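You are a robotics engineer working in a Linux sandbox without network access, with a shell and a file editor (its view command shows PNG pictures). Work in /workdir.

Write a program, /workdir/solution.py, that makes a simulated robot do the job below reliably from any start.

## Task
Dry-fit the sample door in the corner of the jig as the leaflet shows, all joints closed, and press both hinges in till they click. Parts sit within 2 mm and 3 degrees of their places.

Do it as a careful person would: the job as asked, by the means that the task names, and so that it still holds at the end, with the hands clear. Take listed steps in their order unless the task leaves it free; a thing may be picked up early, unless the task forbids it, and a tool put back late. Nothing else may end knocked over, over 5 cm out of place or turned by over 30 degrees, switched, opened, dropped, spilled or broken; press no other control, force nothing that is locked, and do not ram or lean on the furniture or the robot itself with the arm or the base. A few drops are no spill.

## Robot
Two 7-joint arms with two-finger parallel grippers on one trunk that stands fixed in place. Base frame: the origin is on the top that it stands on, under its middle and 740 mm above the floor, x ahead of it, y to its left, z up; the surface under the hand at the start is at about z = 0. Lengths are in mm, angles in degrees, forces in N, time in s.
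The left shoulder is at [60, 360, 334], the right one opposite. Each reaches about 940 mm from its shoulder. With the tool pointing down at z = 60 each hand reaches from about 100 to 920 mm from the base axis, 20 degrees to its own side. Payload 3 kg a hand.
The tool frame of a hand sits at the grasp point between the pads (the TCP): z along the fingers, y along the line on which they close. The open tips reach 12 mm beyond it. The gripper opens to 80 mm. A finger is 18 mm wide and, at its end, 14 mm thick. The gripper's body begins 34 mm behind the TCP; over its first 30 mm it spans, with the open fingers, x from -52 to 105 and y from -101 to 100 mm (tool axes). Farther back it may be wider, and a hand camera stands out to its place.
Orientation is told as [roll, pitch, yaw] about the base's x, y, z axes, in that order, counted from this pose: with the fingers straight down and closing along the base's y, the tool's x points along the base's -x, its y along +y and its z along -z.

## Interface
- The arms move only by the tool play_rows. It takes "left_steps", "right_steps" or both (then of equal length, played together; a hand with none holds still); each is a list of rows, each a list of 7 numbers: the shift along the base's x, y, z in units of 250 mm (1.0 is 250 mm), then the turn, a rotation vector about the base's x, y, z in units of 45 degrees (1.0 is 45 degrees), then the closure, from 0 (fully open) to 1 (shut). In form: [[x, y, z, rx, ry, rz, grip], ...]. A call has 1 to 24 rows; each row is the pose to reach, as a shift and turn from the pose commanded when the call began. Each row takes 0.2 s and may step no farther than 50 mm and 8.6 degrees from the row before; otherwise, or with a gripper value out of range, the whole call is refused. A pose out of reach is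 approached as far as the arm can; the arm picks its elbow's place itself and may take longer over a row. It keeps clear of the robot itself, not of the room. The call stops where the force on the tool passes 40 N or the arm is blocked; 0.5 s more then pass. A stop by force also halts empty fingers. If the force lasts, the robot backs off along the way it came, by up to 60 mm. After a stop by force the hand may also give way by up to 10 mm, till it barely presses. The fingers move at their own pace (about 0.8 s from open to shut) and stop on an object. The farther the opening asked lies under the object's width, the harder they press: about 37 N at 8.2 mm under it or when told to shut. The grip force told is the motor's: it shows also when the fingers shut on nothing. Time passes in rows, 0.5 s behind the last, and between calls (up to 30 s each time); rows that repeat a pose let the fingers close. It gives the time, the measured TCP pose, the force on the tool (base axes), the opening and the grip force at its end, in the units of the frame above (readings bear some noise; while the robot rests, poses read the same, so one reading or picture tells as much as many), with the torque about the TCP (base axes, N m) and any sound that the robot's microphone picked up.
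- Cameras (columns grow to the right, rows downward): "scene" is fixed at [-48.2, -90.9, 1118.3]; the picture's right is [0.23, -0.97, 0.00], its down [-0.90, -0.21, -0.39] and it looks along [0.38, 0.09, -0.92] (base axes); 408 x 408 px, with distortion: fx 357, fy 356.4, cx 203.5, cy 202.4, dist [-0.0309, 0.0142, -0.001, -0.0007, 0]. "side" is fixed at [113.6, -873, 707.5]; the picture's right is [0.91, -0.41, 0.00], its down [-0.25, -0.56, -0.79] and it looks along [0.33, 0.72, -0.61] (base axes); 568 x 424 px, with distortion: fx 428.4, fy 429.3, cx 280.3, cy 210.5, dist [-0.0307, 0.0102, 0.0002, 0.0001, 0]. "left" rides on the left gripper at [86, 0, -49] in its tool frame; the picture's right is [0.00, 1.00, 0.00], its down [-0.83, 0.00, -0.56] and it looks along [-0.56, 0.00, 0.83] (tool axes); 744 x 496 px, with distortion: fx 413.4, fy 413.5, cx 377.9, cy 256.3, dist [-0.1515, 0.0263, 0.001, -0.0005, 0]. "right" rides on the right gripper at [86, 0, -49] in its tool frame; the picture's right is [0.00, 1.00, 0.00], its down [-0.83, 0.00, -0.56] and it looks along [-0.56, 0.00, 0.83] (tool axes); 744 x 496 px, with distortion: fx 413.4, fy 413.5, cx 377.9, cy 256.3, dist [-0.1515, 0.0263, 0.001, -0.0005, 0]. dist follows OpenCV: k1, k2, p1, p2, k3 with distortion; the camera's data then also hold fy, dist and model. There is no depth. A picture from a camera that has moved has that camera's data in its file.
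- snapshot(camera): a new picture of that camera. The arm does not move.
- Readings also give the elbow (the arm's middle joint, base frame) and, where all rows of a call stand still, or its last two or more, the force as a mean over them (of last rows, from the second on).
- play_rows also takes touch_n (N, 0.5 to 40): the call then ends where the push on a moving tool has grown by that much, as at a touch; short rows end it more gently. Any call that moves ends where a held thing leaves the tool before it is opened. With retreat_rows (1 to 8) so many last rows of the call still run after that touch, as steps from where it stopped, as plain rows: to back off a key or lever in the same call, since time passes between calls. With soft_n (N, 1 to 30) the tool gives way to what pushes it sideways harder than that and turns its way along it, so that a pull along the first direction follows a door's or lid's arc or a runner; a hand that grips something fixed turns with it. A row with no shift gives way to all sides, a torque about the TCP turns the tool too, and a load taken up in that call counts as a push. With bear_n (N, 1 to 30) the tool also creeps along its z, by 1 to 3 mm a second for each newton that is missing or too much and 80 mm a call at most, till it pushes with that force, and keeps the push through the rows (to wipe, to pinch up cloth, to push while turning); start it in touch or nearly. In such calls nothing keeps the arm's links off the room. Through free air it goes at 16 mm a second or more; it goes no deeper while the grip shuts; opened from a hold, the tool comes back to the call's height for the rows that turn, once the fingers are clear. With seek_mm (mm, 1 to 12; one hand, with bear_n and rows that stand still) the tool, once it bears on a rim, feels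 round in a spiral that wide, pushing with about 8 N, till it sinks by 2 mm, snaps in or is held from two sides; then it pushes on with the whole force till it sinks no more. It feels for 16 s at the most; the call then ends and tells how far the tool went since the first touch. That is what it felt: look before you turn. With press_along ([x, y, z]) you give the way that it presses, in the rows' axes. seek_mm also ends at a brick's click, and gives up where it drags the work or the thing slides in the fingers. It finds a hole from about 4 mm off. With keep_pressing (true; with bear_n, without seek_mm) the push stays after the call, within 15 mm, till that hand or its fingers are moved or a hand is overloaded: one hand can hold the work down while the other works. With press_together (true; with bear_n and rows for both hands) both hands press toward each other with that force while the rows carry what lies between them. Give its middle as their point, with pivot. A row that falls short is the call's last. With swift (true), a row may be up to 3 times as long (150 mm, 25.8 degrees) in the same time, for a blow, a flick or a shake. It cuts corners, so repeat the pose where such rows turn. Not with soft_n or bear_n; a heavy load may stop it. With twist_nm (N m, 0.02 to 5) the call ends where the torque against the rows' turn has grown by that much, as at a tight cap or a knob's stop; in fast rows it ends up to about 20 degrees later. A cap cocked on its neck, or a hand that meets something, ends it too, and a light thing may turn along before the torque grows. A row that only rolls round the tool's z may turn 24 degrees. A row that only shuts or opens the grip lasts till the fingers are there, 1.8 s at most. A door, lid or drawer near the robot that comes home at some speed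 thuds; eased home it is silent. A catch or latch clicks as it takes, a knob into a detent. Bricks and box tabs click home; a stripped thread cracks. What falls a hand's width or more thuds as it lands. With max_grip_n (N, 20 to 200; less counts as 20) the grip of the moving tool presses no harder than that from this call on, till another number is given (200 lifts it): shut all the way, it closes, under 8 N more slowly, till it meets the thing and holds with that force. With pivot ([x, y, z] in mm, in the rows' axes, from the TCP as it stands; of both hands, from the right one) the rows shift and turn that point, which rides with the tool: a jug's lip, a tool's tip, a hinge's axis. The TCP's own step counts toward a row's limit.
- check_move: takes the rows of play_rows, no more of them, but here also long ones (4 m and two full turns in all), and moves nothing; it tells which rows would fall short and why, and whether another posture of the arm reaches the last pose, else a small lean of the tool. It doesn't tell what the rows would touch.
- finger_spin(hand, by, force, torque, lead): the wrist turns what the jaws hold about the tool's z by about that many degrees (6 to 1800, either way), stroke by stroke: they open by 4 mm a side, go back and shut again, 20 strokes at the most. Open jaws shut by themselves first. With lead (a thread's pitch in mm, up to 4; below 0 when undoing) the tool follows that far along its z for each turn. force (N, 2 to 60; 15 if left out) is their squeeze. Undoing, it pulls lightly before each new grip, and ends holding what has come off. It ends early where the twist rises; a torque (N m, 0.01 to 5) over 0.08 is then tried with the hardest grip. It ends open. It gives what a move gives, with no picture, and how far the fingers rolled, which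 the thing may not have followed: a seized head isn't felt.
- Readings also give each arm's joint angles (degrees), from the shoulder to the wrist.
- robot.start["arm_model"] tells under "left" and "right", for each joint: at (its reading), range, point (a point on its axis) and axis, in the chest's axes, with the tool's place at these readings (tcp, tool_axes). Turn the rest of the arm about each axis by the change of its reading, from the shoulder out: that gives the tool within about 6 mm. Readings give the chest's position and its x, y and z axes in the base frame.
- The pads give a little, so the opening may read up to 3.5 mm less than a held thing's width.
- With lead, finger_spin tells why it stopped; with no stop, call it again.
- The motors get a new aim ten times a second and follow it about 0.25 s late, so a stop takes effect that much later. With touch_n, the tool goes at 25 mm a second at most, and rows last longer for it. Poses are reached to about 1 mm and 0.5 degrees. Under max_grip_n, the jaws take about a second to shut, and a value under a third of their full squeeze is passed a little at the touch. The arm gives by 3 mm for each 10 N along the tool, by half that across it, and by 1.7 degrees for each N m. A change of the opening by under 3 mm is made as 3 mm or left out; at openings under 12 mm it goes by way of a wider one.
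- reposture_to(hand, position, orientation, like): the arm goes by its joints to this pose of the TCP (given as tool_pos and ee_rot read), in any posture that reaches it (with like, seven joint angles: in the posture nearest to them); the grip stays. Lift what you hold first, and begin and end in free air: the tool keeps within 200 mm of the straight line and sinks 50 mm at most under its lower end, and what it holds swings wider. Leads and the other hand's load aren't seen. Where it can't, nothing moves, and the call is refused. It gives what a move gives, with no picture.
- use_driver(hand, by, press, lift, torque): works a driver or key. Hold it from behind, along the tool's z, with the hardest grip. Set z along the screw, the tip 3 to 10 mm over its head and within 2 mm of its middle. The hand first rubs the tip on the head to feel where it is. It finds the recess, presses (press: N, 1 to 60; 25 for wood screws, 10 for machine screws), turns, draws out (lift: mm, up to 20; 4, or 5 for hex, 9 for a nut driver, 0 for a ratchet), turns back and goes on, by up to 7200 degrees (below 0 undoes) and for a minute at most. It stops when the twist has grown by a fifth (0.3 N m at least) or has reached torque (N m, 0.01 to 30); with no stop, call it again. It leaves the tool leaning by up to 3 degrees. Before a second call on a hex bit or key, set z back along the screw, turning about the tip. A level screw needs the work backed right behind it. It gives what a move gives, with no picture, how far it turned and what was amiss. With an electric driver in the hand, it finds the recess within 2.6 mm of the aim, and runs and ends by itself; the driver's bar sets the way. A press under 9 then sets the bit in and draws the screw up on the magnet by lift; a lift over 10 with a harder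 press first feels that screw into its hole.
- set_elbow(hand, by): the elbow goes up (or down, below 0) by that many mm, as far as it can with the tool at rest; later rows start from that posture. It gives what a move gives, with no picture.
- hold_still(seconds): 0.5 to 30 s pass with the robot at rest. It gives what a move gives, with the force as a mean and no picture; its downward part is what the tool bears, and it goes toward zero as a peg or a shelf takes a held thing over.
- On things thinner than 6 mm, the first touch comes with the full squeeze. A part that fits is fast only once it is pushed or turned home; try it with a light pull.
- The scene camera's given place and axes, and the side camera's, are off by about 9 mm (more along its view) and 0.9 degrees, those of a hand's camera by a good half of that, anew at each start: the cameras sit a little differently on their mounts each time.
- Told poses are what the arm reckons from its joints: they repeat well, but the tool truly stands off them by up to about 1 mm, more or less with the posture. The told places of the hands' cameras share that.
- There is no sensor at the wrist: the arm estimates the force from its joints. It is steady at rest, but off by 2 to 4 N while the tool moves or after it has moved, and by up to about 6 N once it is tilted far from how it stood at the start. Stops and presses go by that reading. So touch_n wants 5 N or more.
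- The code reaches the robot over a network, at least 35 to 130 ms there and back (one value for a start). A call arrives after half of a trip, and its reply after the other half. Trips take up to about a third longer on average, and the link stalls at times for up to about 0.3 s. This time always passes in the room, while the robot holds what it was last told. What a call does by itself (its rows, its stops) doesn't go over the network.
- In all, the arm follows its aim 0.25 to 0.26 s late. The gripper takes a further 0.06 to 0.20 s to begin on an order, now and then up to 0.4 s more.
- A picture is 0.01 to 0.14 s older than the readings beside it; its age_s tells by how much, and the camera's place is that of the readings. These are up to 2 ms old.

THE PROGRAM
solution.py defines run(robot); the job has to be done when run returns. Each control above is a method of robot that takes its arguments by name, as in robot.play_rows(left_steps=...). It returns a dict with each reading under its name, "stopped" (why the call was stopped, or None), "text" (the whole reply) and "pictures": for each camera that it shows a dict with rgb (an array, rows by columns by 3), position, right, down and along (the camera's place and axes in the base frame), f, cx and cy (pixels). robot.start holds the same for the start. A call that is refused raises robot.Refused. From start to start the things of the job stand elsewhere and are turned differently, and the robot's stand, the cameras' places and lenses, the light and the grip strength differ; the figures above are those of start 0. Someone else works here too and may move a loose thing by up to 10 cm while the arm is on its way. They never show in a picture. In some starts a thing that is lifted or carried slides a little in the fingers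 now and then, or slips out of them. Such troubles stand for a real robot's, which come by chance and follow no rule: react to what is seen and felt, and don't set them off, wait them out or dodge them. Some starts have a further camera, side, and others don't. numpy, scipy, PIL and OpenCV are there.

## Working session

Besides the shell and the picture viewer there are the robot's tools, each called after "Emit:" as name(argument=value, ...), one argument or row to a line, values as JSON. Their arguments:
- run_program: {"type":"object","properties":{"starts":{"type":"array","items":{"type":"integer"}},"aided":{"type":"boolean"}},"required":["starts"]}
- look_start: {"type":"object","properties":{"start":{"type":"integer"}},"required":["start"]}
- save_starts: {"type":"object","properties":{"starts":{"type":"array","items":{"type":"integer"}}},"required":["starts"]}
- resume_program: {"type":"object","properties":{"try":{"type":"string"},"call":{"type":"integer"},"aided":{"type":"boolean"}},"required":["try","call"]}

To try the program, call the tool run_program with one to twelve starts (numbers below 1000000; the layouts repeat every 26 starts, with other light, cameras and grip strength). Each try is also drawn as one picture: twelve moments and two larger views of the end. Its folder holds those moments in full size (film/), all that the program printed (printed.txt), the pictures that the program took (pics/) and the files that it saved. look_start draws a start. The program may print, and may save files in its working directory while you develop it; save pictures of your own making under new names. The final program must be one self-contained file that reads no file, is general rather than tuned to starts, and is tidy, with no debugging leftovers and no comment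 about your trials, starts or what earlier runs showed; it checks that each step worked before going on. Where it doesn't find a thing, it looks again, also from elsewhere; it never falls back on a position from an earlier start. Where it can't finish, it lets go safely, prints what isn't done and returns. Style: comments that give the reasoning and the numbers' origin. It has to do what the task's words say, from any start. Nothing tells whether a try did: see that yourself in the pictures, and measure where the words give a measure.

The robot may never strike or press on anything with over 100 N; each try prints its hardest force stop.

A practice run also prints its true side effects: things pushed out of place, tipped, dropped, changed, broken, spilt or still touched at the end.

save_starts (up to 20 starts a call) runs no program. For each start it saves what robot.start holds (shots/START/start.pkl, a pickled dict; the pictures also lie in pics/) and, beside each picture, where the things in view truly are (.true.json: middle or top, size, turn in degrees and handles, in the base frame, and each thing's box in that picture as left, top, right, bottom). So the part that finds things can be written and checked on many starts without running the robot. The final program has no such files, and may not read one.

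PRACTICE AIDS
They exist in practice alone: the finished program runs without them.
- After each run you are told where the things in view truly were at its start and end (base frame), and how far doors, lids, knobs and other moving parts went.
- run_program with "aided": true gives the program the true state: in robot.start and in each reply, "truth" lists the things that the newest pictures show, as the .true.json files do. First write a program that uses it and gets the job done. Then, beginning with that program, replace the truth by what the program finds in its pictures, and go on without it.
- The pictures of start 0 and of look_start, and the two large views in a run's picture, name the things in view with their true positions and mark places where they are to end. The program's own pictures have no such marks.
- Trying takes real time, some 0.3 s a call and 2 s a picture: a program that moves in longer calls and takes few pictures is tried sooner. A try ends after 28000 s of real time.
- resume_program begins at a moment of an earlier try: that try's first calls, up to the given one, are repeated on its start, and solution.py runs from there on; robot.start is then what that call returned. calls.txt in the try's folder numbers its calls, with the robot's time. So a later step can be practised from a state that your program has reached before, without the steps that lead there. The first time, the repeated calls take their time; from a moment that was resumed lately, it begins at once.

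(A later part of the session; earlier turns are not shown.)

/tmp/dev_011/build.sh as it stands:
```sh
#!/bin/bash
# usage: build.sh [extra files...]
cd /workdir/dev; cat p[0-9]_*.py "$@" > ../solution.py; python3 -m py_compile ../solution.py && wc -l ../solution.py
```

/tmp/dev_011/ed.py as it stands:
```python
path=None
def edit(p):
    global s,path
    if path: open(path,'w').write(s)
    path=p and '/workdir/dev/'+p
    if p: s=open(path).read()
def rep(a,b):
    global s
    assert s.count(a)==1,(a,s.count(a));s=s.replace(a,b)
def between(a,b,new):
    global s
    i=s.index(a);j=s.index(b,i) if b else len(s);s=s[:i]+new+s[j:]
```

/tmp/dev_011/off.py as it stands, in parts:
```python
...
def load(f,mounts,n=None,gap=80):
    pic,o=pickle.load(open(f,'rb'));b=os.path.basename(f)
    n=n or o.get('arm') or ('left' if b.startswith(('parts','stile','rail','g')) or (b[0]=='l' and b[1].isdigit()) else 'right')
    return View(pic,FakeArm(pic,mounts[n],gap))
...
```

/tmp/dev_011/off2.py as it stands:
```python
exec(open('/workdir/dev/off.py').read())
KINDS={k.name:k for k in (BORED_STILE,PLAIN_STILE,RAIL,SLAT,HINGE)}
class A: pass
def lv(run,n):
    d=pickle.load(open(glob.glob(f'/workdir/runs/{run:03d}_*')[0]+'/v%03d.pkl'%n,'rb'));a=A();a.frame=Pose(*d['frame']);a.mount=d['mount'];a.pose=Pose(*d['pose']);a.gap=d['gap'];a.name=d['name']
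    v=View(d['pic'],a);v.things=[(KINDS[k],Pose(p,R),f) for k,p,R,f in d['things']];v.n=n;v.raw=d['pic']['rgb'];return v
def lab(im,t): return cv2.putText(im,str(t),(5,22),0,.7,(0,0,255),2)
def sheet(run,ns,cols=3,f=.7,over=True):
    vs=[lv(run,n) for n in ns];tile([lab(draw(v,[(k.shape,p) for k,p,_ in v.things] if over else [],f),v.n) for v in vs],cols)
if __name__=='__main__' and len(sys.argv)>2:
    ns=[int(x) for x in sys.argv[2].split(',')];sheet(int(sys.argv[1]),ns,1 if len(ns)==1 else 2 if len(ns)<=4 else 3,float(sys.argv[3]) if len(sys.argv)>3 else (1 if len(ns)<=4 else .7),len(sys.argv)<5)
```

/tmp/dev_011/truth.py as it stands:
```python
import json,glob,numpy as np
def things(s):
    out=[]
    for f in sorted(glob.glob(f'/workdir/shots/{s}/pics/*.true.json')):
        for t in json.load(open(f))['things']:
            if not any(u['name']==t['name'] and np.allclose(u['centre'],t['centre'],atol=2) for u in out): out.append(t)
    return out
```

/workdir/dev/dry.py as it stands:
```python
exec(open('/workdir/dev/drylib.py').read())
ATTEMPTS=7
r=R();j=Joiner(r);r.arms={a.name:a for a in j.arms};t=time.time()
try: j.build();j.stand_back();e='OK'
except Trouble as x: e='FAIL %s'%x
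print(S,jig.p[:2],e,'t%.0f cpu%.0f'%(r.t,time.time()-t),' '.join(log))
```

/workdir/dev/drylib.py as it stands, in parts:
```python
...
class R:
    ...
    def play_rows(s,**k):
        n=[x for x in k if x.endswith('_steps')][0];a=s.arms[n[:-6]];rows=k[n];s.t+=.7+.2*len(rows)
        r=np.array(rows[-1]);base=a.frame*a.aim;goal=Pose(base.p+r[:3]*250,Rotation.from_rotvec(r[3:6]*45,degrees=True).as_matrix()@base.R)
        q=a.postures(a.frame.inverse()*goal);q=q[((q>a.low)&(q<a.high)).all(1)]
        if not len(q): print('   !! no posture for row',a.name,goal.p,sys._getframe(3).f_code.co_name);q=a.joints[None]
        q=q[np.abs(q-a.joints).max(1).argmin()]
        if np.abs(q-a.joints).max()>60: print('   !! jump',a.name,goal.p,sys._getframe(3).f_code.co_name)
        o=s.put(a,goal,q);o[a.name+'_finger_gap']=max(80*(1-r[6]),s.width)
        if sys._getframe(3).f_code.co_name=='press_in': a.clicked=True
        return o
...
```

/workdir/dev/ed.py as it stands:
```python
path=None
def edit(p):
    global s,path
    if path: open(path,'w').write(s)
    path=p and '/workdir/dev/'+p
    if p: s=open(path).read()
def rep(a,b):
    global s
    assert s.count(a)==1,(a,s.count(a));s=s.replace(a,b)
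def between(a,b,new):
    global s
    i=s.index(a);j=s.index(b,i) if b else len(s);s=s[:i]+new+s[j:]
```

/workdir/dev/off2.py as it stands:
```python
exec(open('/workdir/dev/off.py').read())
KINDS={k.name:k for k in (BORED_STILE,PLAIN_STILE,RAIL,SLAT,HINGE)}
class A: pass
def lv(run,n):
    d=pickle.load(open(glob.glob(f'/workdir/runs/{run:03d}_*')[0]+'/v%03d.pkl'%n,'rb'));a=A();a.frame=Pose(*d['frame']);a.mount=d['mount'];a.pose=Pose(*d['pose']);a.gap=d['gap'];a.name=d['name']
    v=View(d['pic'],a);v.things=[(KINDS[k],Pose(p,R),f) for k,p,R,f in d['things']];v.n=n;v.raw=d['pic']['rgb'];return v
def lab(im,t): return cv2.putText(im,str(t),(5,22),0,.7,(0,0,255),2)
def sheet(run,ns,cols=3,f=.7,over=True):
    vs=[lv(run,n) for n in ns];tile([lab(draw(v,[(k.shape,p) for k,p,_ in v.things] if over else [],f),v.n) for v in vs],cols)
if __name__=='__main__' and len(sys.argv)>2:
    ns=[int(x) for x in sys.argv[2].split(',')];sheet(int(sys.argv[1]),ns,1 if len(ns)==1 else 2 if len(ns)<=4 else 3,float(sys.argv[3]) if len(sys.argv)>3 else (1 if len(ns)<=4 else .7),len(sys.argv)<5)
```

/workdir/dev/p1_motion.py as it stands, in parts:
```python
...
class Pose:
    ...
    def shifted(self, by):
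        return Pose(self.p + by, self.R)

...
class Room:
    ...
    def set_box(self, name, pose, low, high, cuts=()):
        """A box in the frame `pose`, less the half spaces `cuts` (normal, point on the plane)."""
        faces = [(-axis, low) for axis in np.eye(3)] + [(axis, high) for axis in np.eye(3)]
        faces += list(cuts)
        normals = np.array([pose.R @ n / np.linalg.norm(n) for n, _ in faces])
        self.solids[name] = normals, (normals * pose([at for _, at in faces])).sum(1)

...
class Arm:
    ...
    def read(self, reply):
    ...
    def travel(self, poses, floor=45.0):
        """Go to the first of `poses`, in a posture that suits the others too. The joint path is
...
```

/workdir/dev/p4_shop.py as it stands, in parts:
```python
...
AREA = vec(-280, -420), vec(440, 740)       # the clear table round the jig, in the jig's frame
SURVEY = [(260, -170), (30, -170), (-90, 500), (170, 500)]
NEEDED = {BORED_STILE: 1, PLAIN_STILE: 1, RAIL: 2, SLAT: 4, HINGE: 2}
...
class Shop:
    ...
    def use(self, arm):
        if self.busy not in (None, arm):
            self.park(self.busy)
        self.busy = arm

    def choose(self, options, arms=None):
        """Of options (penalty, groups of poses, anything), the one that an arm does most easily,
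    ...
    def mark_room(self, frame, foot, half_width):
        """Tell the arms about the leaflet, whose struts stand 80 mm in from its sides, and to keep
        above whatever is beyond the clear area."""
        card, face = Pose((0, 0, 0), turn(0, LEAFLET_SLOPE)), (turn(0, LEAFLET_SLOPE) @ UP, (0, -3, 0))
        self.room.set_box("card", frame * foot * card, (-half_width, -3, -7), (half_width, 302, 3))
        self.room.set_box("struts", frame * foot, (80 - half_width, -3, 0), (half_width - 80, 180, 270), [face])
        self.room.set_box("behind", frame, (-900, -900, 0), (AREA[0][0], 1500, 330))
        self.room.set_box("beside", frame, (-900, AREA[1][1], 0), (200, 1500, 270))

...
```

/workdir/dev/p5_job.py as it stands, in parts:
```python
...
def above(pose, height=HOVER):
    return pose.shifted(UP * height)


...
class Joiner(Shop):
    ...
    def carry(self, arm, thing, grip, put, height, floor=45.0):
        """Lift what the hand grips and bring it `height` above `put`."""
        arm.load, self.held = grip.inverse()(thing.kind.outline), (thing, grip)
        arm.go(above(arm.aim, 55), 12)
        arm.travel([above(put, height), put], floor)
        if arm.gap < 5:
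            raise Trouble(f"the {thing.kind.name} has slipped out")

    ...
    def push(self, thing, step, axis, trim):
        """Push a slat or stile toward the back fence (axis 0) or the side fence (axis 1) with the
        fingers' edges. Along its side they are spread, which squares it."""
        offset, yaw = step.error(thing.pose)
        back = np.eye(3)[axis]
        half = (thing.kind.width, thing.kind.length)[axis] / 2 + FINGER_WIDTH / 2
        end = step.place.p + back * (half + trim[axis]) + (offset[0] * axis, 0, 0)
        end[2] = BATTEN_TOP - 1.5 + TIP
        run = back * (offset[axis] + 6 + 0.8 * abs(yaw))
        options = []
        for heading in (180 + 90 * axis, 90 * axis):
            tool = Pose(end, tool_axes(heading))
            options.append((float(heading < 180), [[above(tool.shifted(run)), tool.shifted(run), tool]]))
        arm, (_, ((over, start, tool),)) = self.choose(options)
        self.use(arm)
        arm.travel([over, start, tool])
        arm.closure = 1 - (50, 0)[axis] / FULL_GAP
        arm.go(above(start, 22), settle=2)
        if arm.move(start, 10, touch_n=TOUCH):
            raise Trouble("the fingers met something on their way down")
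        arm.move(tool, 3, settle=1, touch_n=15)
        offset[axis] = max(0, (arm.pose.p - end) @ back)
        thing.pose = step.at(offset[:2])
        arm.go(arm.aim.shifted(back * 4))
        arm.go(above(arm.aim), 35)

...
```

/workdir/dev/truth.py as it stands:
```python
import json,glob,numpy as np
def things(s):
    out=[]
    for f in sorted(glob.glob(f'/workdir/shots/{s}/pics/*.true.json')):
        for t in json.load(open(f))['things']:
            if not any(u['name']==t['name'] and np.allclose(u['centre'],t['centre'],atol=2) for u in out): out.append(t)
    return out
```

```bash
cd /workdir && python3 - <<'E'
exec(open('dev/ed.py').read())
edit('p4_shop.py')
rep('''        self.room.set_box("behind", frame, (-900, -900, 0), (AREA[0][0], 1500, 330))
''','''        self.room.set_box("bench", frame, (-900, -900, 0), (BENCH_EDGE, 1500, 165))
        self.room.set_box("tools", frame, (-900, -900, 0), (BENCH_EDGE - 50, 1500, 330))
''')
rep('''SURVEY = [''','''BENCH_EDGE = -287.0                         # behind the table; its top is at 160, with tools on it
SURVEY = [''')
edit(None)
E
export OMP_NUM_THREADS=1; time (seq 0 25 | xargs -P2 -I{} sh -c 'python3 dev/dry.py {} > /tmp/dry_{}.txt 2>&1'); for s in $(seq 0 25); do grep -v "jump right.*get_ready" /tmp/dry_$s.txt | cut -c1-260; done
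```

```text
0 [500. 110.] OK t765 cpu11 lay:r2 sli:r3 lay:l2 sli:l1 lay:r1 pus:r0 lay:r4 pus:r0 lay:r6 pus:r0 lay:r10 pus:l0 lay:l10 sli:l1 lay:l5 sli:l1 sta:r4 sta:r2 pre:l3 sta:r9 sta:l3 pre:r3
1 [500. 110.] OK t741 cpu11 lay:r3 sli:r4 lay:l1 sli:l1 lay:r4 pus:r0 lay:l1 pus:l1 lay:l2 pus:l0 lay:l7 pus:l0 lay:l6 sli:l1 lay:l6 sli:l1 sta:r1 sta:r2 pre:l3 sta:r3 sta:l3 pre:r3
2 [500. 160.] OK t759 cpu11 lay:r1 sli:r1 lay:l1 sli:l3 lay:r1 pus:r1 lay:r4 pus:r0 lay:l1 pus:l0 lay:l3 pus:l0 lay:l6 sli:l1 lay:r1 sli:r1 sta:r4 sta:l2 pre:l1 sta:r12 sta:l2 pre:r2
3 [500. 310.] OK t789 cpu17 cal:l20 lay:l13 sli:l3 lay:l6 sli:r1 lay:l2 pus:r0 lay:l1 pus:r0 lay:r5 pus:r0 lay:l6 pus:r0 lay:l6 sli:l1 lay:l8 sli:r1 sta:r1 sta:l2 pre:l5 sta:r5 sta:l1 pre:l3
   !! jump left [328.8 107.6 102.6] go
4 [500. 260.] OK t752 cpu10 cal:l11 lay:l6 sli:l1 lay:l5 sli:r1 lay:r1 pus:l0 lay:l1 pus:l1 lay:l1 pus:r0 lay:l13 pus:r0 lay:l10 sli:l1 lay:l6 sli:r1 sta:r5 sta:l4 pre:l1 sta:r2 sta:l2 pre:l1
5 [500. 160.] OK t768 cpu11 lay:r2 sli:r3 lay:l1 sli:l3 lay:r1 pus:r0 lay:r4 pus:r0 lay:l1 pus:l0 lay:l5 pus:l0 lay:l6 sli:l1 lay:l5 sli:l1 sta:r1 sta:l2 pre:l1 sta:r10 sta:l2 pre:r2
   !! jump left [328.8 107.6 102.6] go
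   !! jump left [292.3   92.6  104.21] go
6 [500. 260.] OK t768 cpu12 cal:l11 lay:l5 sli:l1 lay:l5 sli:r1 lay:r1 pus:l0 lay:l1 pus:l1 lay:l1 pus:r1 lay:l4 pus:r0 lay:l6 sli:l1 lay:l9 sli:r1 sta:r1 sta:l4 pre:l1 sta:r3 sta:l2 pre:l1
   !! jump left [328.8 107.6 102.6] go
   !! jump left [292.3   92.6  104.21] go
7 [500. 260.] OK t746 cpu12 cal:l11 lay:l6 sli:l1 lay:l5 sli:r1 lay:l2 pus:l0 lay:l1 pus:l1 lay:l1 pus:r0 lay:l10 pus:r0 lay:l5 sli:l1 lay:l6 sli:r1 sta:r1 sta:l2 pre:l1 sta:r3 sta:l2 pre:l1
   !! jump left [328.8 107.6 102.6] go
8 [500. 260.] OK t766 cpu14 cal:l11 lay:l5 sli:l1 lay:l5 sli:r1 lay:r1 pus:l0 lay:l1 pus:l1 lay:l1 pus:r0 lay:r24 pus:r1 lay:l6 sli:l1 lay:l6 sli:r1 sta:r4 sta:l4 pre:l1 sta:r20 sta:l2 pre:l1
9 [450. 260.] OK t786 cpu14 cal:l14 lay:l7 sli:l1 lay:l6 sli:r1 lay:l1 pus:r1 lay:l1 pus:r1 lay:r6 pus:r0 lay:l7 pus:r1 lay:l6 sli:l1 lay:l13 sli:r2 sta:r1 sta:l4 pre:l5 sta:r4 sta:l2 pre:l3
10 [500. 210.] OK t734 cpu12 lay:l2 sli:l1 lay:l5 sli:r1 lay:l1 pus:l0 lay:l1 pus:l0 lay:l2 pus:l1 lay:l6 pus:r1 lay:l11 sli:l1 lay:l7 sli:r1 sta:r5 sta:r3 pre:l1 sta:r9 sta:l2 pre:l1
   !! jump left [328.8 107.6 102.6] go
   !! jump left [292.3   92.6  104.21] go
11 [500. 260.] OK t776 cpu12 cal:l11 lay:l6 sli:l1 lay:l7 sli:r1 lay:r1 pus:l0 lay:l1 pus:l1 lay:l1 pus:r0 lay:l4 pus:r0 lay:l6 sli:l1 lay:l12 sli:r1 sta:r6 sta:l4 pre:l1 sta:r2 sta:l2 pre:l1
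12 [500. 160.] OK t768 cpu10 lay:r1 sli:r1 lay:l1 sli:l3 lay:r5 pus:r1 lay:l1 pus:l0 lay:l1 pus:l0 lay:l8 pus:l1 lay:l6 sli:l1 lay:l5 sli:l1 sta:r1 sta:l2 pre:l1 sta:r11 sta:l2 pre:r2
   !! jump left [292.3  72.6 102.6] go
13 [500. 210.] OK t728 cpu10 lay:l6 sli:l2 lay:l4 sli:r1 lay:r3 pus:r1 lay:l1 pus:l0 lay:l1 pus:l1 lay:l1 pus:r1 lay:l6 sli:l1 lay:l4 sli:r1 sta:r1 sta:r3 pre:l1 sta:r6 sta:l2 pre:l1
   !! jump left [328.8 107.6 102.6] go
14 [500. 260.] OK t764 cpu13 cal:l11 lay:l6 sli:l1 lay:l5 sli:r1 lay:r6 pus:l0 lay:l1 pus:l1 lay:l1 pus:r0 lay:l4 pus:r0 loo:l16 lay:l19 sli:l1 lay:l6 sli:r1 sta:r5 sta:l4 pre:l1 sta:r7 sta:l2 pre:l1
15 [450. 210.] OK t765 cpu14 cal:l12 lay:r2 sli:r2 lay:l6 sli:r1 lay:r4 pus:r0 lay:l1 pus:r0 lay:l1 pus:r0 lay:l8 pus:r2 lay:l10 sli:l1 lay:l8 sli:r7 sta:r4 sta:r4 pre:l3 sta:r2 sta:l2 pre:l1
   !! jump left [328.8 107.6 102.6] go
16 [500. 260.] OK t769 cpu12 cal:l11 lay:l6 sli:l1 lay:l5 sli:r1 lay:r2 pus:l0 lay:l1 pus:l1 lay:l1 pus:r0 lay:l4 pus:r0 lay:l6 sli:l1 lay:l6 sli:r1 sta:r1 sta:l4 pre:l1 sta:r7 sta:l2 pre:l1
   !! jump left [328.8 107.6 102.6] go
   !! jump left [292.3   92.6  104.21] go
17 [500. 260.] OK t742 cpu10 cal:l11 lay:l6 sli:l2 lay:l5 sli:r1 lay:r4 pus:l0 lay:l1 pus:l1 lay:l1 pus:r0 lay:l5 pus:r0 lay:l5 sli:l1 lay:l6 sli:r1 sta:r1 sta:l2 pre:l1 sta:r13 sta:l2 pre:l1
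18 [450. 160.] OK t751 cpu12 lay:r1 sli:r1 lay:l4 sli:r1 lay:r1 pus:r0 lay:l1 pus:l0 lay:l2 pus:l0 lay:l17 pus:l3 lay:l6 sli:l0 lay:l14 sli:l12 sta:r1 sta:l2 pre:l1 sta:r10 sta:l2 pre:r3
19 [500. 160.] OK t789 cpu9 lay:r1 sli:r1 lay:l1 sli:l3 lay:r1 pus:r0 lay:l1 pus:l0 lay:r6 pus:r0 lay:r11 pus:r0 lay:l10 sli:l1 lay:l3 sli:l1 sta:r5 sta:l2 pre:l1 sta:r8 sta:l2 pre:r2
20 [450. 260.] OK t798 cpu13 cal:l14 lay:l6 sli:l1 lay:l7 sli:r1 lay:l2 pus:r0 lay:l1 pus:r0 lay:l4 pus:r0 lay:l9 pus:r1 lay:l6 sli:l1 lay:l14 sli:r2 sta:r1 sta:l4 pre:l5 sta:r16 sta:l2 pre:l3
   !! jump left [328.8 107.6 102.6] go
21 [500. 260.] OK t698 cpu10 cal:l11 lay:l7 sli:l1 lay:l5 sli:r1 lay:r5 pus:l0 lay:l1 pus:l1 lay:l1 pus:r0 lay:l11 pus:r0 lay:l6 sli:l1 lay:l11 sli:r1 sta:r2 sta:l3 pre:l1 pre:r1
   !! jump left [328.8 107.6 102.6] go
   !! jump left [292.3   92.6  104.21] go
22 [500. 260.] OK t776 cpu15 cal:l11 lay:l12 sli:l3 lay:l5 sli:r1 lay:r4 pus:l0 lay:l1 pus:l1 lay:l1 pus:r0 lay:l6 pus:r0 lay:l6 sli:l1 lay:l6 sli:r1 sta:r1 sta:l4 pre:l1 sta:r4 sta:l2 pre:l1
23 [500. 660.] OK t791 cpu14 calibrate:NONE cal:l10 calibrate:NONE calibrate:NONE calibrate:NONE calibrate:NONE calibrate:NONE <the right camera could not be calibrated> calibrate:NONE calibrate:NONE calibrate:NONE calibrate:NONE calibrate:NONE <the right came
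24 [500. 160.] OK t768 cpu10 lay:r2 sli:r2 lay:l1 sli:l3 lay:r1 pus:r0 lay:r4 pus:r0 lay:l1 pus:l0 lay:r8 pus:r1 lay:l6 sli:l1 lay:r1 sli:r1 sta:r3 sta:r2 pre:l2 sta:r7 sta:l2 pre:r2
   !! jump left [328.8 107.6 102.6] go
25 [500. 260.] OK t766 cpu13 cal:l11 lay:l6 sli:l1 lay:l5 sli:r1 lay:r2 pus:l0 lay:l1 pus:l1 lay:l1 pus:r0 lay:l13 pus:r0 lay:l5 sli:l1 lay:l6 sli:r1 sta:r1 sta:l4 pre:l1 sta:r9 sta:l2 pre:l1
real	2m43.995s
user	4m55.504s
sys	0m23.984s
```

```bash
cd /workdir && python3 - <<'E'
exec(open('dev/ed.py').read())
edit('p5_job.py')
rep('''            options.append((float(heading < 180), [[above(tool.shifted(run)), tool.shifted(run), tool]]))
        arm, (_, ((over, start, tool),)) = self.choose(options)
        self.use(arm)
        arm.travel([over, start, tool])
''','''            options.append((float(heading < 180), [[above(tool.shifted(run)), tool.shifted(run), tool, above(tool)]]))
        arm, (_, (poses,)) = self.choose(options)
        _, start, tool, _ = poses
        self.use(arm)
        arm.travel(poses)
''')
edit(None)
E
export OMP_NUM_THREADS=1; python3 dev/dry.py 6 | cut -c1-250; dev/build.sh dbg.py
```

```text
   !! jump left [328.8 107.6 102.6] go
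   !! jump left [292.3   92.6  104.21] go
6 [500. 260.] OK t768 cpu11 cal:l11 lay:l5 sli:l1 lay:l5 sli:r1 lay:r1 pus:l0 lay:l1 pus:l1 lay:l1 pus:r1 lay:l4 pus:r0 lay:l6 sli:l1 lay:l9 sli:r1 sta:r1 sta:l4 pre:l1 sta:r3 sta:l2 pre:l1
1645 ../solution.py
```

```bash
cd /workdir && python3 - <<'E'
exec(open('dev/ed.py').read())
edit('p5_job.py')
rep('''arm.travel([above(put, height), put], floor)''','''arm.travel([above(put, height), put, above(put)], floor)''')
edit(None)
E
export OMP_NUM_THREADS=1; python3 dev/dry.py 6 | cut -c1-250; dev/build.sh dbg.py
```

```text
   !! jump left [328.8 107.6 102.6] go
   !! jump left [292.3   92.6  104.21] go
6 [500. 260.] OK t778 cpu12 cal:l11 lay:l5 sli:l1 lay:l5 sli:r1 lay:r1 pus:l0 lay:l1 pus:l1 lay:l1 pus:r1 lay:l4 pus:r0 lay:l6 sli:l1 lay:l9 sli:r1 sta:r1 sta:l4 pre:l1 sta:r3 sta:l2 pre:l1
1645 ../solution.py
```

```bash
cd /workdir && sed -i "s/print('   !! jump',a.name,goal.p,sys._getframe(3).f_code.co_name)/print('   !! jump',a.name,goal.p,[sys._getframe(k).f_code.co_name for k in (3,4,5)],a.joints.round(),q.round())/" dev/drylib.py; export OMP_NUM_THREADS=1; python3 dev/dry.py 6 | cut -c1-250; python3 - <<'E'
import pickle
st=pickle.load(open('/workdir/shots/6/start.pkl','rb'));print(st['arm_model']['left']['range'])
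E
```

```text
   !! jump left [328.8 107.6 102.6] ['go', 'let_go', 'lg2'] [ 42.  14.   1. 160.  -2.   6. -45.] [-27.   1.  70. 162.  -3.  18. -45.]
   !! jump left [292.3   92.6  104.21] ['go', 'let_go', 'lg2'] [ 61.  13. -10. 156. -15.  20. -25.] [131.   2. -80. 158. -11.  31. -29.]
6 [500. 260.] OK t778 cpu12 cal:l11 lay:l5 sli:l1 lay:l5 sli:r1 lay:r1 pus:l0 lay:l1 pus:l1 lay:l1 pus:r1 lay:l4 pus:r0 lay:l6 sli:l1 lay:l9 sli:r1 sta:r1 sta:l4 pre:l1 sta:r3 sta:l2 pre:l1
[[-164.0, 164.0], [-99.0, 99.0], [-164.0, 164.0], [6.0, 174.0], [-164.0, 164.0], [-33.0, 179.0], [-209.0, 119.0]]
```

Emit:
run_program(
  starts=[26,8,21,23],
)

```text
start 26: the program ran to its end; ended at 939 s after 639 calls; force stops 0; side effects: none; picture: runs/013_start26/film.png
truly, at the start (base frame, mm): bored stile middle [335.0, 184.0, 10.0], turned -1.0 degrees; door rail middle [240.0, 395.0, 10.0], turned -6.0 degrees; door rail middle [460.0, 382.0, 10.0], turned 0.0 degrees; plain stile middle [380.0, 303.0, 10.0], turned 0.0 degrees; beaded slat middle [265.0, -380.0, 15.0], turned -92.0 degrees; beaded slat middle [335.0, -385.0, 15.0], turned -93.0 degrees; beaded slat middle [405.0, -386.0, 15.0], turned -92.0 degrees; beaded slat middle [475.0, -391.0, 15.0], turned -93.0 degrees; cup hinge middle [623.0, -334.0, 9.0], turned -67.0 degrees; cup hinge middle [601.0, -446.0, 9.0], turned 142.0 degrees; leaflet middle [642.0, -49.0, 133.0], turned -90.0 degrees; slat rest middle [370.0, -384.0, 6.0], turned -93.0 degrees; line laser switch middle [915.0, -10.0, 273.0], turned to -0.0 degrees (shut 0.0, open 50.0); line laser middle [920.0, -15.0, 211.0], turned -90.0 degrees; moisture meter power button middle [895.0, -120.0, 191.0], slid to -0.0 (shut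 0.0, open 3.0); leg mount middle [387.0, -622.0, 28.0], turned 0.0 degrees
truly, at the end (base frame, mm): bored stile middle [473.0, -43.0, 22.0], turned -90.0 degrees; door rail middle [373.0, -175.0, 22.0], turned 0.0 degrees; door rail middle [372.0, 81.0, 22.0], turned 0.0 degrees; plain stile middle [380.0, 303.0, 10.0], turned 0.0 degrees; beaded slat middle [313.0, -42.0, 21.0], turned 90.0 degrees; beaded slat middle [353.0, -42.0, 21.0], turned 90.0 degrees; beaded slat middle [393.0, -42.0, 21.0], turned -90.0 degrees; beaded slat middle [433.0, -42.0, 21.0], turned 90.0 degrees; cup hinge middle [623.0, -334.0, 9.0], turned -67.0 degrees; cup hinge middle [601.0, -446.0, 9.0], turned 142.0 degrees; leg mount middle [273.0, -622.0, 28.0], turned 0.0 degrees; leg mount middle [387.0, -622.0, 28.0], turned 0.0 degrees; leg mount middle [273.0, -702.0, 28.0], turned 0.0 degrees; leg mount middle [387.0, -702.0, 28.0], turned 0.0 degrees; drilled board middle [330.0, -662.0, 10.0], turned -90.0 degrees; toe kick clip middle [495.0, -621.0, 14.0], turned -96.0 degrees
truly, parts that move: line laser switch turns from 0 (shut) to 50 (open) degrees: -0 at the start, -0 to -0 on the way, -0 at the end; moisture meter power button slides from 0 (shut) to 3 (open) mm: -0 at the start, -0 to -0 on the way, -0 at the end; palm sander switch turns from 0 (shut) to 50 (open) degrees: -0 at the start, -0 to -0 on the way, -0 at the end; sander pad turns from 0 (shut) to 360 (open) degrees: -0 at the start, -0 to -0 on the way, -0 at the end
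move l t791 aim [127.7 284.4  38.4] d [0.3 0.  0.3] F [ 1.   0.9 -0.7] gap 56.2 J [54, 38, 6, 110, -6, 31, 64] stopped in row 5 (left hand): the force on the tool changed by as much as w 
  move l t793 aim [126.1 276.5  38.4] d [2.  7.8 2. ] F [ 1.6 18.8 -2.2] gap 56.2 J [53, 38, 6, 111, -6, 30, 64]  
t806 second rail offset [-0.15, 8.81, 0.0] yaw -0.04  t0.0
 > slide [-1.1  0. ] True
  gap0 l t819 aim [128.4 285.3  38.4] d [ 0.   0.2 -0.1] F [ 0.6 -1.7  1. ] gap 56.2 J [54, 39, 6, 110, -6, 32, 64]  
  move l t826 aim [127.8 284.3  38.4] d [0.3 0.  0.5] F [ 2.   1.9 -2.5] gap 56.2 J [54, 38, 6, 111, -6, 31, 64] stopped in row 5 (left hand): the force on the tool changed by as much as w 
  move l t828 aim [126.2 276.5  38.4] d [1.9 7.7 1.9] F [ 3.7 20.3 -2.4] gap 56.2 J [54, 38, 6, 111, -6, 30, 64]  
t840 second rail offset [0.01, 8.31, 0.0] yaw -0.24  t0.0
 > slide [-1.1  0. ] True
  gap0 l t855 aim [128.5 284.8  38.4] d [ 0.1 -0.   0.2] F [ 1.3 -3.   3.8] gap 56.2 J [54, 39, 6, 110, -7, 32, 64]  
  move l t862 aim [127.8 284.4  38.4] d [0.7 0.  0.4] F [ 2.1  1.4 -1.2] gap 56.2 J [54, 38, 6, 110, -6, 31, 64] stopped in row 5 (left hand): the force on the tool changed by as much as w 
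  move l t863 aim [126.2 276.5  38.4] d [2.2 7.6 1.7] F [ 2.6 19.2 -2.4] gap 56.2 J [53, 38, 6, 111, -6, 30, 64]  
  fit anchor [61] [ 0.9 -0.1  0. ] y0.1 t0.0 moved [ 0.9 -0.1  0. ] s0.93 w0.93 k0.43 
t876 second rail offset [-0.0, 8.6, 0.0] yaw -0.20  t0.0
 > slide [-1.1  0. ] True
  gap0 l t889 aim [128.5 285.1  38.4] d [0.1 0.  0.5] F [ 0.3 -1.2  2.1] gap 56.2 J [54, 39, 6, 110, -7, 32, 64]  
  move l t896 aim [127.8 276.5  38.4] d [0.7 7.6 2.2] F [-0.6 19.4 -0.6] gap 56.2 J [53, 38, 6, 111, -6, 30, 64]  
  move l t897 aim [126.2 276.5  38.4] d [2.3 7.5 2.5] F [ 1.9 19.7 -2.2] gap 56.2 J [53, 38, 6, 111, -6, 30, 64]  
t909 second rail offset [-0.19, 8.7, 0.0] yaw -0.08  t0.0
 > slide [-0.9  0. ] True
  gap0 l t922 aim [128.3 285.2  38.4] d [0.3 0.  0.4] F [ 0.7 -2.4  1.3] gap 56.2 J [54, 39, 5, 110, -6, 32, 64]  
  move l t929 aim [128.  284.5  38.4] d [0.5 0.  0.5] F [1.9 3.2 0.1] gap 56.2 J [54, 38, 6, 111, -6, 31, 64] stopped in row 5 (left hand): the force on the tool changed by as much as w 
  move l t931 aim [126.4 276.5  38.4] d [2.3 7.6 1.7] F [ 1.6 20.9 -0.1] gap 56.2 J [54, 38, 6, 111, -6, 30, 63]  
  TROUBLE the second rail could not be fitted
Stopped: the second rail could not be fitted.
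Not done: second rail, plain stile, first hinge, second hinge, last check

start 8: the program ran to its end; ended at 482 s after 321 calls; force stops 0; side effects: none; picture: runs/013_start8/film.png
truly, at the start (base frame, mm): bored stile middle [370.0, 356.0, 10.0], turned 3.0 degrees; door rail middle [227.0, 545.0, 10.0], turned -175.0 degrees; door rail middle [455.0, 522.0, 10.0], turned 0.0 degrees; plain stile middle [377.0, 438.0, 10.0], turned -1.0 degrees; beaded slat middle [216.0, -297.0, 15.0], turned -63.0 degrees; beaded slat middle [279.0, -267.0, 15.0], turned -64.0 degrees; beaded slat middle [341.0, -234.0, 15.0], turned -63.0 degrees; beaded slat middle [404.0, -204.0, 15.0], turned -64.0 degrees; cup hinge middle [670.0, -181.0, 9.0], turned -119.0 degrees; cup hinge middle [619.0, -309.0, 9.0], turned 40.0 degrees; leaflet middle [654.0, 103.0, 133.0], turned -90.0 degrees; palm sander switch middle [898.0, -318.0, 223.0], turned to -0.0 degrees (shut 0.0, open 50.0); moisture meter power button middle [895.0, 30.0, 191.0], slid to -0.0 (shut 0.0, open 3.0); battery pack middle [930.0, -280.0, 297.0], turned -130.0 degrees; palm sander middle [957.0, -247.0, 221.0], turned -130.0 degrees; slat rest middle [310.0, -249.0, 6.0], turned -63.0 degrees
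truly, at the end (base frame, mm): bored stile middle [472.0, 107.0, 22.0], turned -90.0 degrees; door rail middle [227.0, 545.0, 10.0], turned -175.0 degrees; door rail middle [372.0, 231.0, 22.0], turned 0.0 degrees; plain stile middle [377.0, 438.0, 10.0], turned -1.0 degrees; beaded slat middle [216.0, -297.0, 15.0], turned -63.0 degrees; beaded slat middle [279.0, -267.0, 15.0], turned -64.0 degrees; beaded slat middle [341.0, -234.0, 15.0], turned -63.0 degrees; beaded slat middle [434.0, 106.0, 21.0], turned 90.0 degrees; cup hinge middle [670.0, -181.0, 9.0], turned -119.0 degrees; cup hinge middle [619.0, -309.0, 9.0], turned 40.0 degrees; leg mount middle [273.0, -552.0, 28.0], turned 0.0 degrees; leg mount middle [387.0, -552.0, 28.0], turned 0.0 degrees; leg mount middle [273.0, -472.0, 28.0], turned 0.0 degrees; leg mount middle [387.0, -472.0, 28.0], turned 0.0 degrees; drilled board middle [330.0, -512.0, 10.0], turned -90.0 degrees; toe kick clip middle [495.0, -553.0, 14.0], turned -82.0 degrees
truly, parts that move: palm sander switch turns from 0 (shut) to 50 (open) degrees: -0 at the start, -0 to -0 on the way, -0 at the end; moisture meter power button slides from 0 (shut) to 3 (open) mm: -0 at the start, -0 to -0 on the way, -0 at the end; line laser switch turns from 0 (shut) to 50 (open) degrees: -0 at the start, -0 to -0 on the way, -0 at the end; sander pad turns from 0 (shut) to 360 (open) degrees: -0 at the start, -0 to -0 on the way, -0 at the end
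fset [-0.75, 0.92, 0.0] yaw 0.05  t0.0
 > push 1 [0.5 0. ]
  move l t388 aim [ 67.4 272.9  43.3] d [-0.5  0.2  0. ] F [-0.4 -0.4  1.2] gap 0.0 J [43, 28, 2, 130, -3, 22, -43] stopped in row 3 (left hand): the force on the tool changed by as much as w 
  TROUBLE the fingers met something on their way down
t392 slat 1 offset [-0.37, 0.71, 0.0] yaw 0.06  t0.0
 > push 1 [0.5 0. ]
  move r t403 aim [ 67.8 272.7  43.2] d [-0.8 -0.6  0. ] F [-1.3 -0.6  1.8] gap 0.0 J [38, 26, 4, 134, -5, 21, -43] stopped in row 3 (right hand): the force on the tool changed by as much as  
  TROUBLE the fingers met something on their way down
t407 slat 1 offset [-0.59, 1.09, 0.0] yaw 0.03  t0.0
 > push 1 [0.5 0. ]
  move r t412 aim [ 67.6 273.   43.3] d [-0.4 -0.9  0. ] F [-0.1 -0.3  2. ] gap 0.0 J [38, 26, 4, 134, -5, 20, -44] stopped in row 3 (right hand): the force on the tool changed by as much as  
  TROUBLE the fingers met something on their way down
t417 slat 1 offset [0.06, 1.08, 0.0] yaw 0.03  t0.0
 > push 1 [0.5 0. ]
  move l t431 aim [ 68.3 273.   43.4] d [0.1 0.6 0. ] F [0.9 1.1 2.2] gap 0.0 J [36, 28, 8, 130, -10, 22, -38] stopped in row 2 (left hand): the force on the tool changed by as much as w 
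  TROUBLE the fingers met something on their way down
  fit anchor [42] [-0.  -0.5  0. ] y-0.0 t0.0 moved [-0.  -0.5  0. ] s1.00 w1.00 k63.25 
t436 slat 1 offset [-1.24, 1.24, 0.0] yaw -0.02  t0.0
 > push 1 [0.5 0. ]
  move r t447 aim [ 67.  273.2  43.5] d [-0.7  0.4  0. ] F [-1.2 -1.4  3.3] gap 0.0 J [29, 27, 12, 133, -14, 21, -37] stopped in row 2 (right hand): the force on the tool changed by as much as  
  TROUBLE the fingers met something on their way down
t458 slat 1 offset [-0.41, 0.92, 0.0] yaw 0.07  t0.0
 > push 1 [0.5 0. ]
  move r t469 aim [ 67.8 272.9  43.4] d [-0.2 -0.5  0. ] F [-0.2 -0.5  0.9] gap 0.0 J [31, 26, 10, 134, -13, 21, -38] stopped in row 3 (right hand): the force on the tool changed by as much as  
  TROUBLE the fingers met something on their way down
t472 slat 1 offset [-0.2, 1.02, 0.0] yaw 0.01  t0.0
 > push 1 [0.5 0. ]
  move r t476 aim [ 68.  272.9  43.4] d [-0.4 -0.3  0. ] F [-0.6  0.   2.3] gap 0.0 J [43, 26, 0, 134, 1, 20, -48] stopped in row 3 (right hand): the force on the tool changed by as much as  
  TROUBLE the fingers met something on their way down
  TROUBLE the slat 1 could not be fitted
Stopped: the slat 1 could not be fitted.
Not done: slat 1, slat 2, slat 3, slat 4, second rail, plain stile, first hinge, second hinge, last check

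start 21: the program ran to its end; ended at 781 s after 551 calls; force stops 0; side effects: none; picture: runs/013_start21/film.png
truly, at the start (base frame, mm): bored stile middle [350.0, 349.0, 10.0], turned 0.0 degrees; door rail middle [312.0, 529.0, 10.0], turned 9.0 degrees; door rail middle [557.0, 510.0, 10.0], turned 21.0 degrees; plain stile middle [293.0, 428.0, 10.0], turned -1.0 degrees; beaded slat middle [194.0, -265.0, 15.0], turned -80.0 degrees; beaded slat middle [263.0, -255.0, 15.0], turned -81.0 degrees; beaded slat middle [332.0, -241.0, 15.0], turned -80.0 degrees; beaded slat middle [401.0, -231.0, 15.0], turned -81.0 degrees; cup hinge middle [495.0, -147.0, 42.0], turned -70.0 degrees; cup hinge middle [637.0, -265.0, 9.0], turned -154.0 degrees; leaflet middle [654.0, 103.0, 133.0], turned -90.0 degrees; palm sander switch middle [898.0, -318.0, 223.0], turned to -0.0 degrees (shut 0.0, open 50.0); battery pack middle [930.0, -280.0, 297.0], turned -130.0 degrees; palm sander middle [957.0, -247.0, 221.0], turned -130.0 degrees; sander pad middle [930.0, -280.0, 166.0], turned to -0.0 degrees (shut 0.0, open 360.0); moisture meter power button middle [895.0, 30.0, 191.0], slid to -0.0 (shut 0.0, open 3.0)
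truly, at the end (base frame, mm): bored stile middle [473.0, 107.0, 22.0], turned -90.0 degrees; door rail middle [372.0, -64.0, 22.0], turned -150.0 degrees; door rail middle [372.0, 231.0, 22.0], turned 0.0 degrees; plain stile middle [273.0, 107.0, 22.0], turned 90.0 degrees; beaded slat middle [313.0, 107.0, 21.0], turned 90.0 degrees; beaded slat middle [354.0, 108.0, 21.0], turned -90.0 degrees; beaded slat middle [394.0, 107.0, 21.0], turned -90.0 degrees; beaded slat middle [434.0, 107.0, 21.0], turned -90.0 degrees; cup hinge middle [495.0, -147.0, 42.0], turned -70.0 degrees; cup hinge middle [637.0, -265.0, 9.0], turned -154.0 degrees; leg mount middle [273.0, -552.0, 28.0], turned 0.0 degrees; leg mount middle [387.0, -552.0, 28.0], turned 0.0 degrees; leg mount middle [273.0, -472.0, 28.0], turned 0.0 degrees; leg mount middle [387.0, -472.0, 28.0], turned 0.0 degrees; drilled board middle [330.0, -512.0, 10.0], turned -90.0 degrees; toe kick clip middle [495.0, -553.0, 14.0], turned -82.0 degrees
truly, parts that move: palm sander switch turns from 0 (shut) to 50 (open) degrees: -0 at the start, -0 to -0 on the way, -0 at the end; sander pad turns from 0 (shut) to 360 (open) degrees: -0 at the start, -0 to -0 on the way, -0 at the end; moisture meter power button slides from 0 (shut) to 3 (open) mm: -0 at the start, -0 to -0 on the way, -0 at the end; line laser switch turns from 0 (shut) to 50 (open) degrees: -0 at the start, -0 to -0 on the way, -0 at the end
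 31.1] y179.6 t0.7 moved [0.  0.  0.1] s0.81 w0.00 k63.25 
  TROUBLE the door's frame is not clearly seen
  fit anchor [70] [-0.4  0.1  0. ] y-0.0 t0.0 moved [-0.4  0.1  0. ] s0.75 w0.75 k0.72 
  fit measure [70] [ 28.2 153.   31. ] y90.0 t0.0 moved [-0.  -0.2  0. ] s1.00 w1.00 k1.71 
  fit measure [70] [129.7 261.   31. ] y22.8 t0.0 moved [  1.2 -16.1   0. ] s0.13 w0.09 k1.60 
  fit measure [70] [134.8 249.2  54.9] y16.1 t29.9 moved [  5.  -11.8  23.9] s0.47 w0.06 k2.61 
  TROUBLE the door's frame is not clearly seen
  fit anchor [71] [0.3 0.1 0. ] y0.1 t0.0 moved [0.3 0.1 0. ] s0.63 w0.63 k0.67 
  fit measure [71] [127.3  28.2  31. ] y-179.9 t0.0 moved [-0.1 -0.3  0. ] s0.94 w0.89 k0.54 
  fit measure [71] [132.3 257.1  31. ] y27.8 t0.0 moved [  3.8 -20.    0. ] s0.13 w0.00 k1.07 
  fit measure [71] [134.4 253.4  28.8] y29.4 t0.6 moved [ 2.1 -3.6 -2.2] s0.39 w0.06 k4.26 
  TROUBLE the door's frame is not clearly seen
  fit anchor [72] [-0.8 -0.8  0. ] y0.0 t0.0 moved [-0.8 -0.8  0. ] s0.73 w0.73 k0.64 
  fit measure [72] [127.7  29.1  31. ] y179.9 t0.0 moved [0.4 0.9 0. ] s0.57 w0.00 k32.62 
  fit measure [72] [127.7  29.1  28.9] y179.9 t0.1 moved [-0.   0.  -2.1] s1.00 w1.00 k63.25 
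  fit measure [72] [129. 261.  31.] y20.0 t0.0 moved [  0.5 -16.1   0. ] s0.09 w0.03 k1.18 
  fit measure [72] [129.5 257.7  21.6] y-2.8 t37.3 moved [ 0.4 -3.3 -9.4] s0.45 w0.00 k63.25 
  TROUBLE the door's frame is not clearly seen
  fit anchor [73] [-0.1  0.4  0. ] y0.0 t0.0 moved [-0.1  0.4  0. ] s0.63 w0.63 k0.68 
  fit measure [73] [126.8  28.3  31. ] y-179.9 t0.0 moved [-0.9 -0.8  0. ] s1.00 w1.00 k63.25 
  fit measure [73] [128. 264.  31.] y20.9 t0.0 moved [ -0.5 -13.1   0. ] s0.09 w0.06 k1.17 
  fit measure [73] [129.5 256.2  29.3] y23.8 t2.1 moved [ 1.5 -7.8 -1.7] s0.21 w0.06 k3.21 
  TROUBLE the door's frame is not clearly seen
  fit anchor [74] [-0.3  0.   0. ] y-0.1 t0.0 moved [-0.3  0.   0. ] s1.00 w1.00 k63.25 
  fit measure [74] [127.   29.1  31. ] y-179.8 t0.0 moved [0.2 0.8 0. ] s0.88 w0.75 k63.25 
  fit measure [74] [124.5  40.3  43.6] y-180.0 t0.1 moved [-2.4 11.2 12.6] s0.88 w0.00 k2.97 
  fit measure [74] [128.9 273.4  31. ] y8.6 t0.0 moved [ 0.4 -3.7  0. ] s0.05 w0.00 k1.36 
  fit measure [74] [134.3 275.2  30.6] y7.5 t0.3 moved [ 5.4  1.7 -0.4] s0.07 w0.00 k63.25 
  TROUBLE the door's frame is not clearly seen
  TROUBLE the door's joints could not be closed
Stopped: the door's joints could not be closed.
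Not done: first hinge, second hinge, last check

start 23: the program ran to its end; ended at 1106 s after 789 calls; force stops 1, the hardest at 40 N; side effects: none; picture: runs/013_start23/film.png
truly, at the start (base frame, mm): bored stile middle [333.0, 758.0, 10.0], turned 1.0 degrees; door rail middle [175.0, 858.0, 10.0], turned 10.0 degrees; door rail middle [506.0, 952.0, 10.0], turned 0.0 degrees; plain stile middle [431.0, 848.0, 10.0], turned 1.0 degrees; beaded slat middle [206.0, 145.0, 15.0], turned -74.0 degrees; beaded slat middle [274.0, 162.0, 15.0], turned -75.0 degrees; beaded slat middle [341.0, 182.0, 15.0], turned -74.0 degrees; beaded slat middle [409.0, 199.0, 15.0], turned -75.0 degrees; cup hinge middle [521.0, 46.0, 9.0], turned -164.0 degrees; cup hinge middle [608.0, 184.0, 9.0], turned -98.0 degrees; toe kick clip middle [495.0, -71.0, 14.0], turned -96.0 degrees; palm sander switch middle [898.0, 83.0, 223.0], turned to -0.0 degrees (shut 0.0, open 50.0); leg mount middle [387.0, -72.0, 28.0], turned 0.0 degrees; battery pack middle [930.0, 120.0, 297.0], turned -130.0 degrees; leaflet middle [654.0, 503.0, 133.0], turned -90.0 degrees; toe kick clip middle [495.0, -152.0, 14.0], turned -82.0 degrees
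truly, at the end (base frame, mm): bored stile middle [472.0, 507.0, 22.0], turned -90.0 degrees; door rail middle [372.0, 383.0, 22.0], turned -180.0 degrees; door rail middle [372.0, 631.0, 22.0], turned 0.0 degrees; plain stile middle [272.0, 507.0, 22.0], turned 90.0 degrees; beaded slat middle [312.0, 506.0, 21.0], turned 90.0 degrees; beaded slat middle [352.0, 508.0, 21.0], turned 90.0 degrees; beaded slat middle [393.0, 507.0, 21.0], turned 90.0 degrees; beaded slat middle [433.0, 506.0, 21.0], turned 90.0 degrees; cup hinge middle [479.0, 597.0, 61.0], turned -90.0 degrees; cup hinge middle [479.0, 417.0, 61.0], turned -90.0 degrees; cabinet floor panel middle [370.0, -380.0, 10.0], turned -90.0 degrees
truly, parts that move: palm sander switch turns from 0 (shut) to 50 (open) degrees: -0 at the start, -0 to -0 on the way, -0 at the end; sander pad turns from 0 (shut) to 360 (open) degrees: -0 at the start, -0 to -0 on the way, -0 at the end; moisture meter power button slides from 0 (shut) to 3 (open) mm: -0 at the start, -0 to -0 on the way, -0 at the end; line laser switch turns from 0 (shut) to 50 (open) degrees: -0 at the start, -0 to -0 on the way, -0 at the end; laser measure read button slides from 0 (shut) to 3 (open) mm: -0 at the start, -0 to -0 on the way, -0 at the end
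oved [-3.  -0.7  0.3] s0.83 w0.56 k0.44 
  fit line_up [79] [ 21.9 241.2  31. ] y90.0 t0.0 moved [ 0.4 -1.6  0. ] s1.00 w1.00 k0.18 
  lineup [ 1.4 -0.6 -0.1] [ 11.3 242.2  89.6] y-0.1 t179.0
  inserted [ 0.1 -0.2  2.9] l t977 aim [ 11.  242.3  92.1] d [ 0.3 -0.2  0.4] F [ 1.3  0.9 -0.8] gap 18.0 J [-64, 16, 50, 149, -34, 22, 16]  
  move l t980 aim [ 11.  242.3  86.1] d [-1.  -0.6  4.6] F [ 5.   1.6 12.7] gap 18.0 J [-63, 17, 49, 148, -34, 23, 17]  
  move l t981 aim [ 11.  242.3  84.1] d [-1.6 -0.3  6.3] F [ 5.8  1.5 18.5] gap 18.0 J [-63, 17, 49, 148, -34, 23, 17]  
  HEARD snap t982 [ 9.   1.2 22.2]
  move l t982 aim [ 11.  242.3  82.1] d [-1.4 -0.2  7.3] F [ 9.   1.2 22.2] gap 18.0 J [-62, 17, 48, 149, -35, 22, 17]  
  fit measure [80] [128.5  28.7  31. ] y179.9 t0.0 moved [-0.2  0.2  0. ] s0.99 w0.97 k63.25 
  fit measure [80] [127.2 277.2  31. ] y0.0 t0.0 moved [-0.5 -0.   0. ] s1.00 w1.00 k63.25 
 > slide [0. 0.]
  gap0 l t1000 aim [228.2 152.8  40. ] d [-0.2 -0.3 -0.1] F [ 3.   0.3 -0.1] gap 56.4 J [15, 21, -27, 155, 147, -4, 113]  
  fit measure [81] [128.3  29.2  31. ] y179.9 t0.0 moved [-0.2  0.5  0. ] s0.97 w0.97 k63.25 
  fit measure [81] [126.9 277.3  31. ] y0.0 t0.0 moved [-0.3  0.1  0. ] s1.00 w1.00 k63.25 
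 > slide [0. 0.]
  gap0 l t1023 aim [228.3 153.1  40. ] d [-0.1  0.2 -0.2] F [2.2 3.5 1.3] gap 56.4 J [15, 21, -27, 155, 148, -4, 112]  
  fit measure [82] [128.2  29.   31. ] y179.9 t0.0 moved [-0.1 -0.2  0. ] s0.97 w0.97 k63.25 
  fit measure [82] [126.7 277.3  31. ] y-0.0 t0.0 moved [-0.2 -0.   0. ] s1.00 w1.00 k63.25 
 > slide [0. 0.]
  gap0 l t1046 aim [228.2 152.9  40. ] d [-0.1 -0.  -0.3] F [1.  2.2 1.6] gap 56.4 J [15, 21, -27, 155, 147, -4, 112]  
  fit measure [83] [128.2  28.7  31. ] y179.9 t0.0 moved [ 0.1 -0.3  0. ] s0.96 w0.94 k63.25 
 > slide [0. 0.]
  gap0 l t1069 aim [228.1 152.7  40. ] d [ 0.1 -0.3  0.2] F [1.  0.2 0.6] gap 56.4 J [16, 21, -28, 155, 147, -4, 112]  
  fit measure [84] [128.2  28.7  31. ] y179.9 t0.0 moved [-0.1  0.   0. ] s0.96 w0.94 k63.25 
  fit measure [84] [126.8 277.2  31. ] y0.0 t0.0 moved [-0.4 -0.   0. ] s1.00 w1.00 k63.25 
 > slide [0. 0.]
  gap0 l t1091 aim [228.3 152.8  40. ] d [-0.1 -0.3  0.6] F [1.  0.5 0.7] gap 56.4 J [15, 20, -27, 156, 147, -5, 113]  
  fit measure [85] [128.1  28.7  31. ] y179.9 t0.0 moved [-0.1  0.1  0. ] s0.99 w0.97 k63.25 
t1103 CLOSED [([-0.4, 0.5], 0.1), ([-0.4, 0.2], -0.1), ([-1.4, 0.7], 0.0), ([-0.3, 0.4], 0.1)]
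The door is closed and both hinges have clicked in.
```

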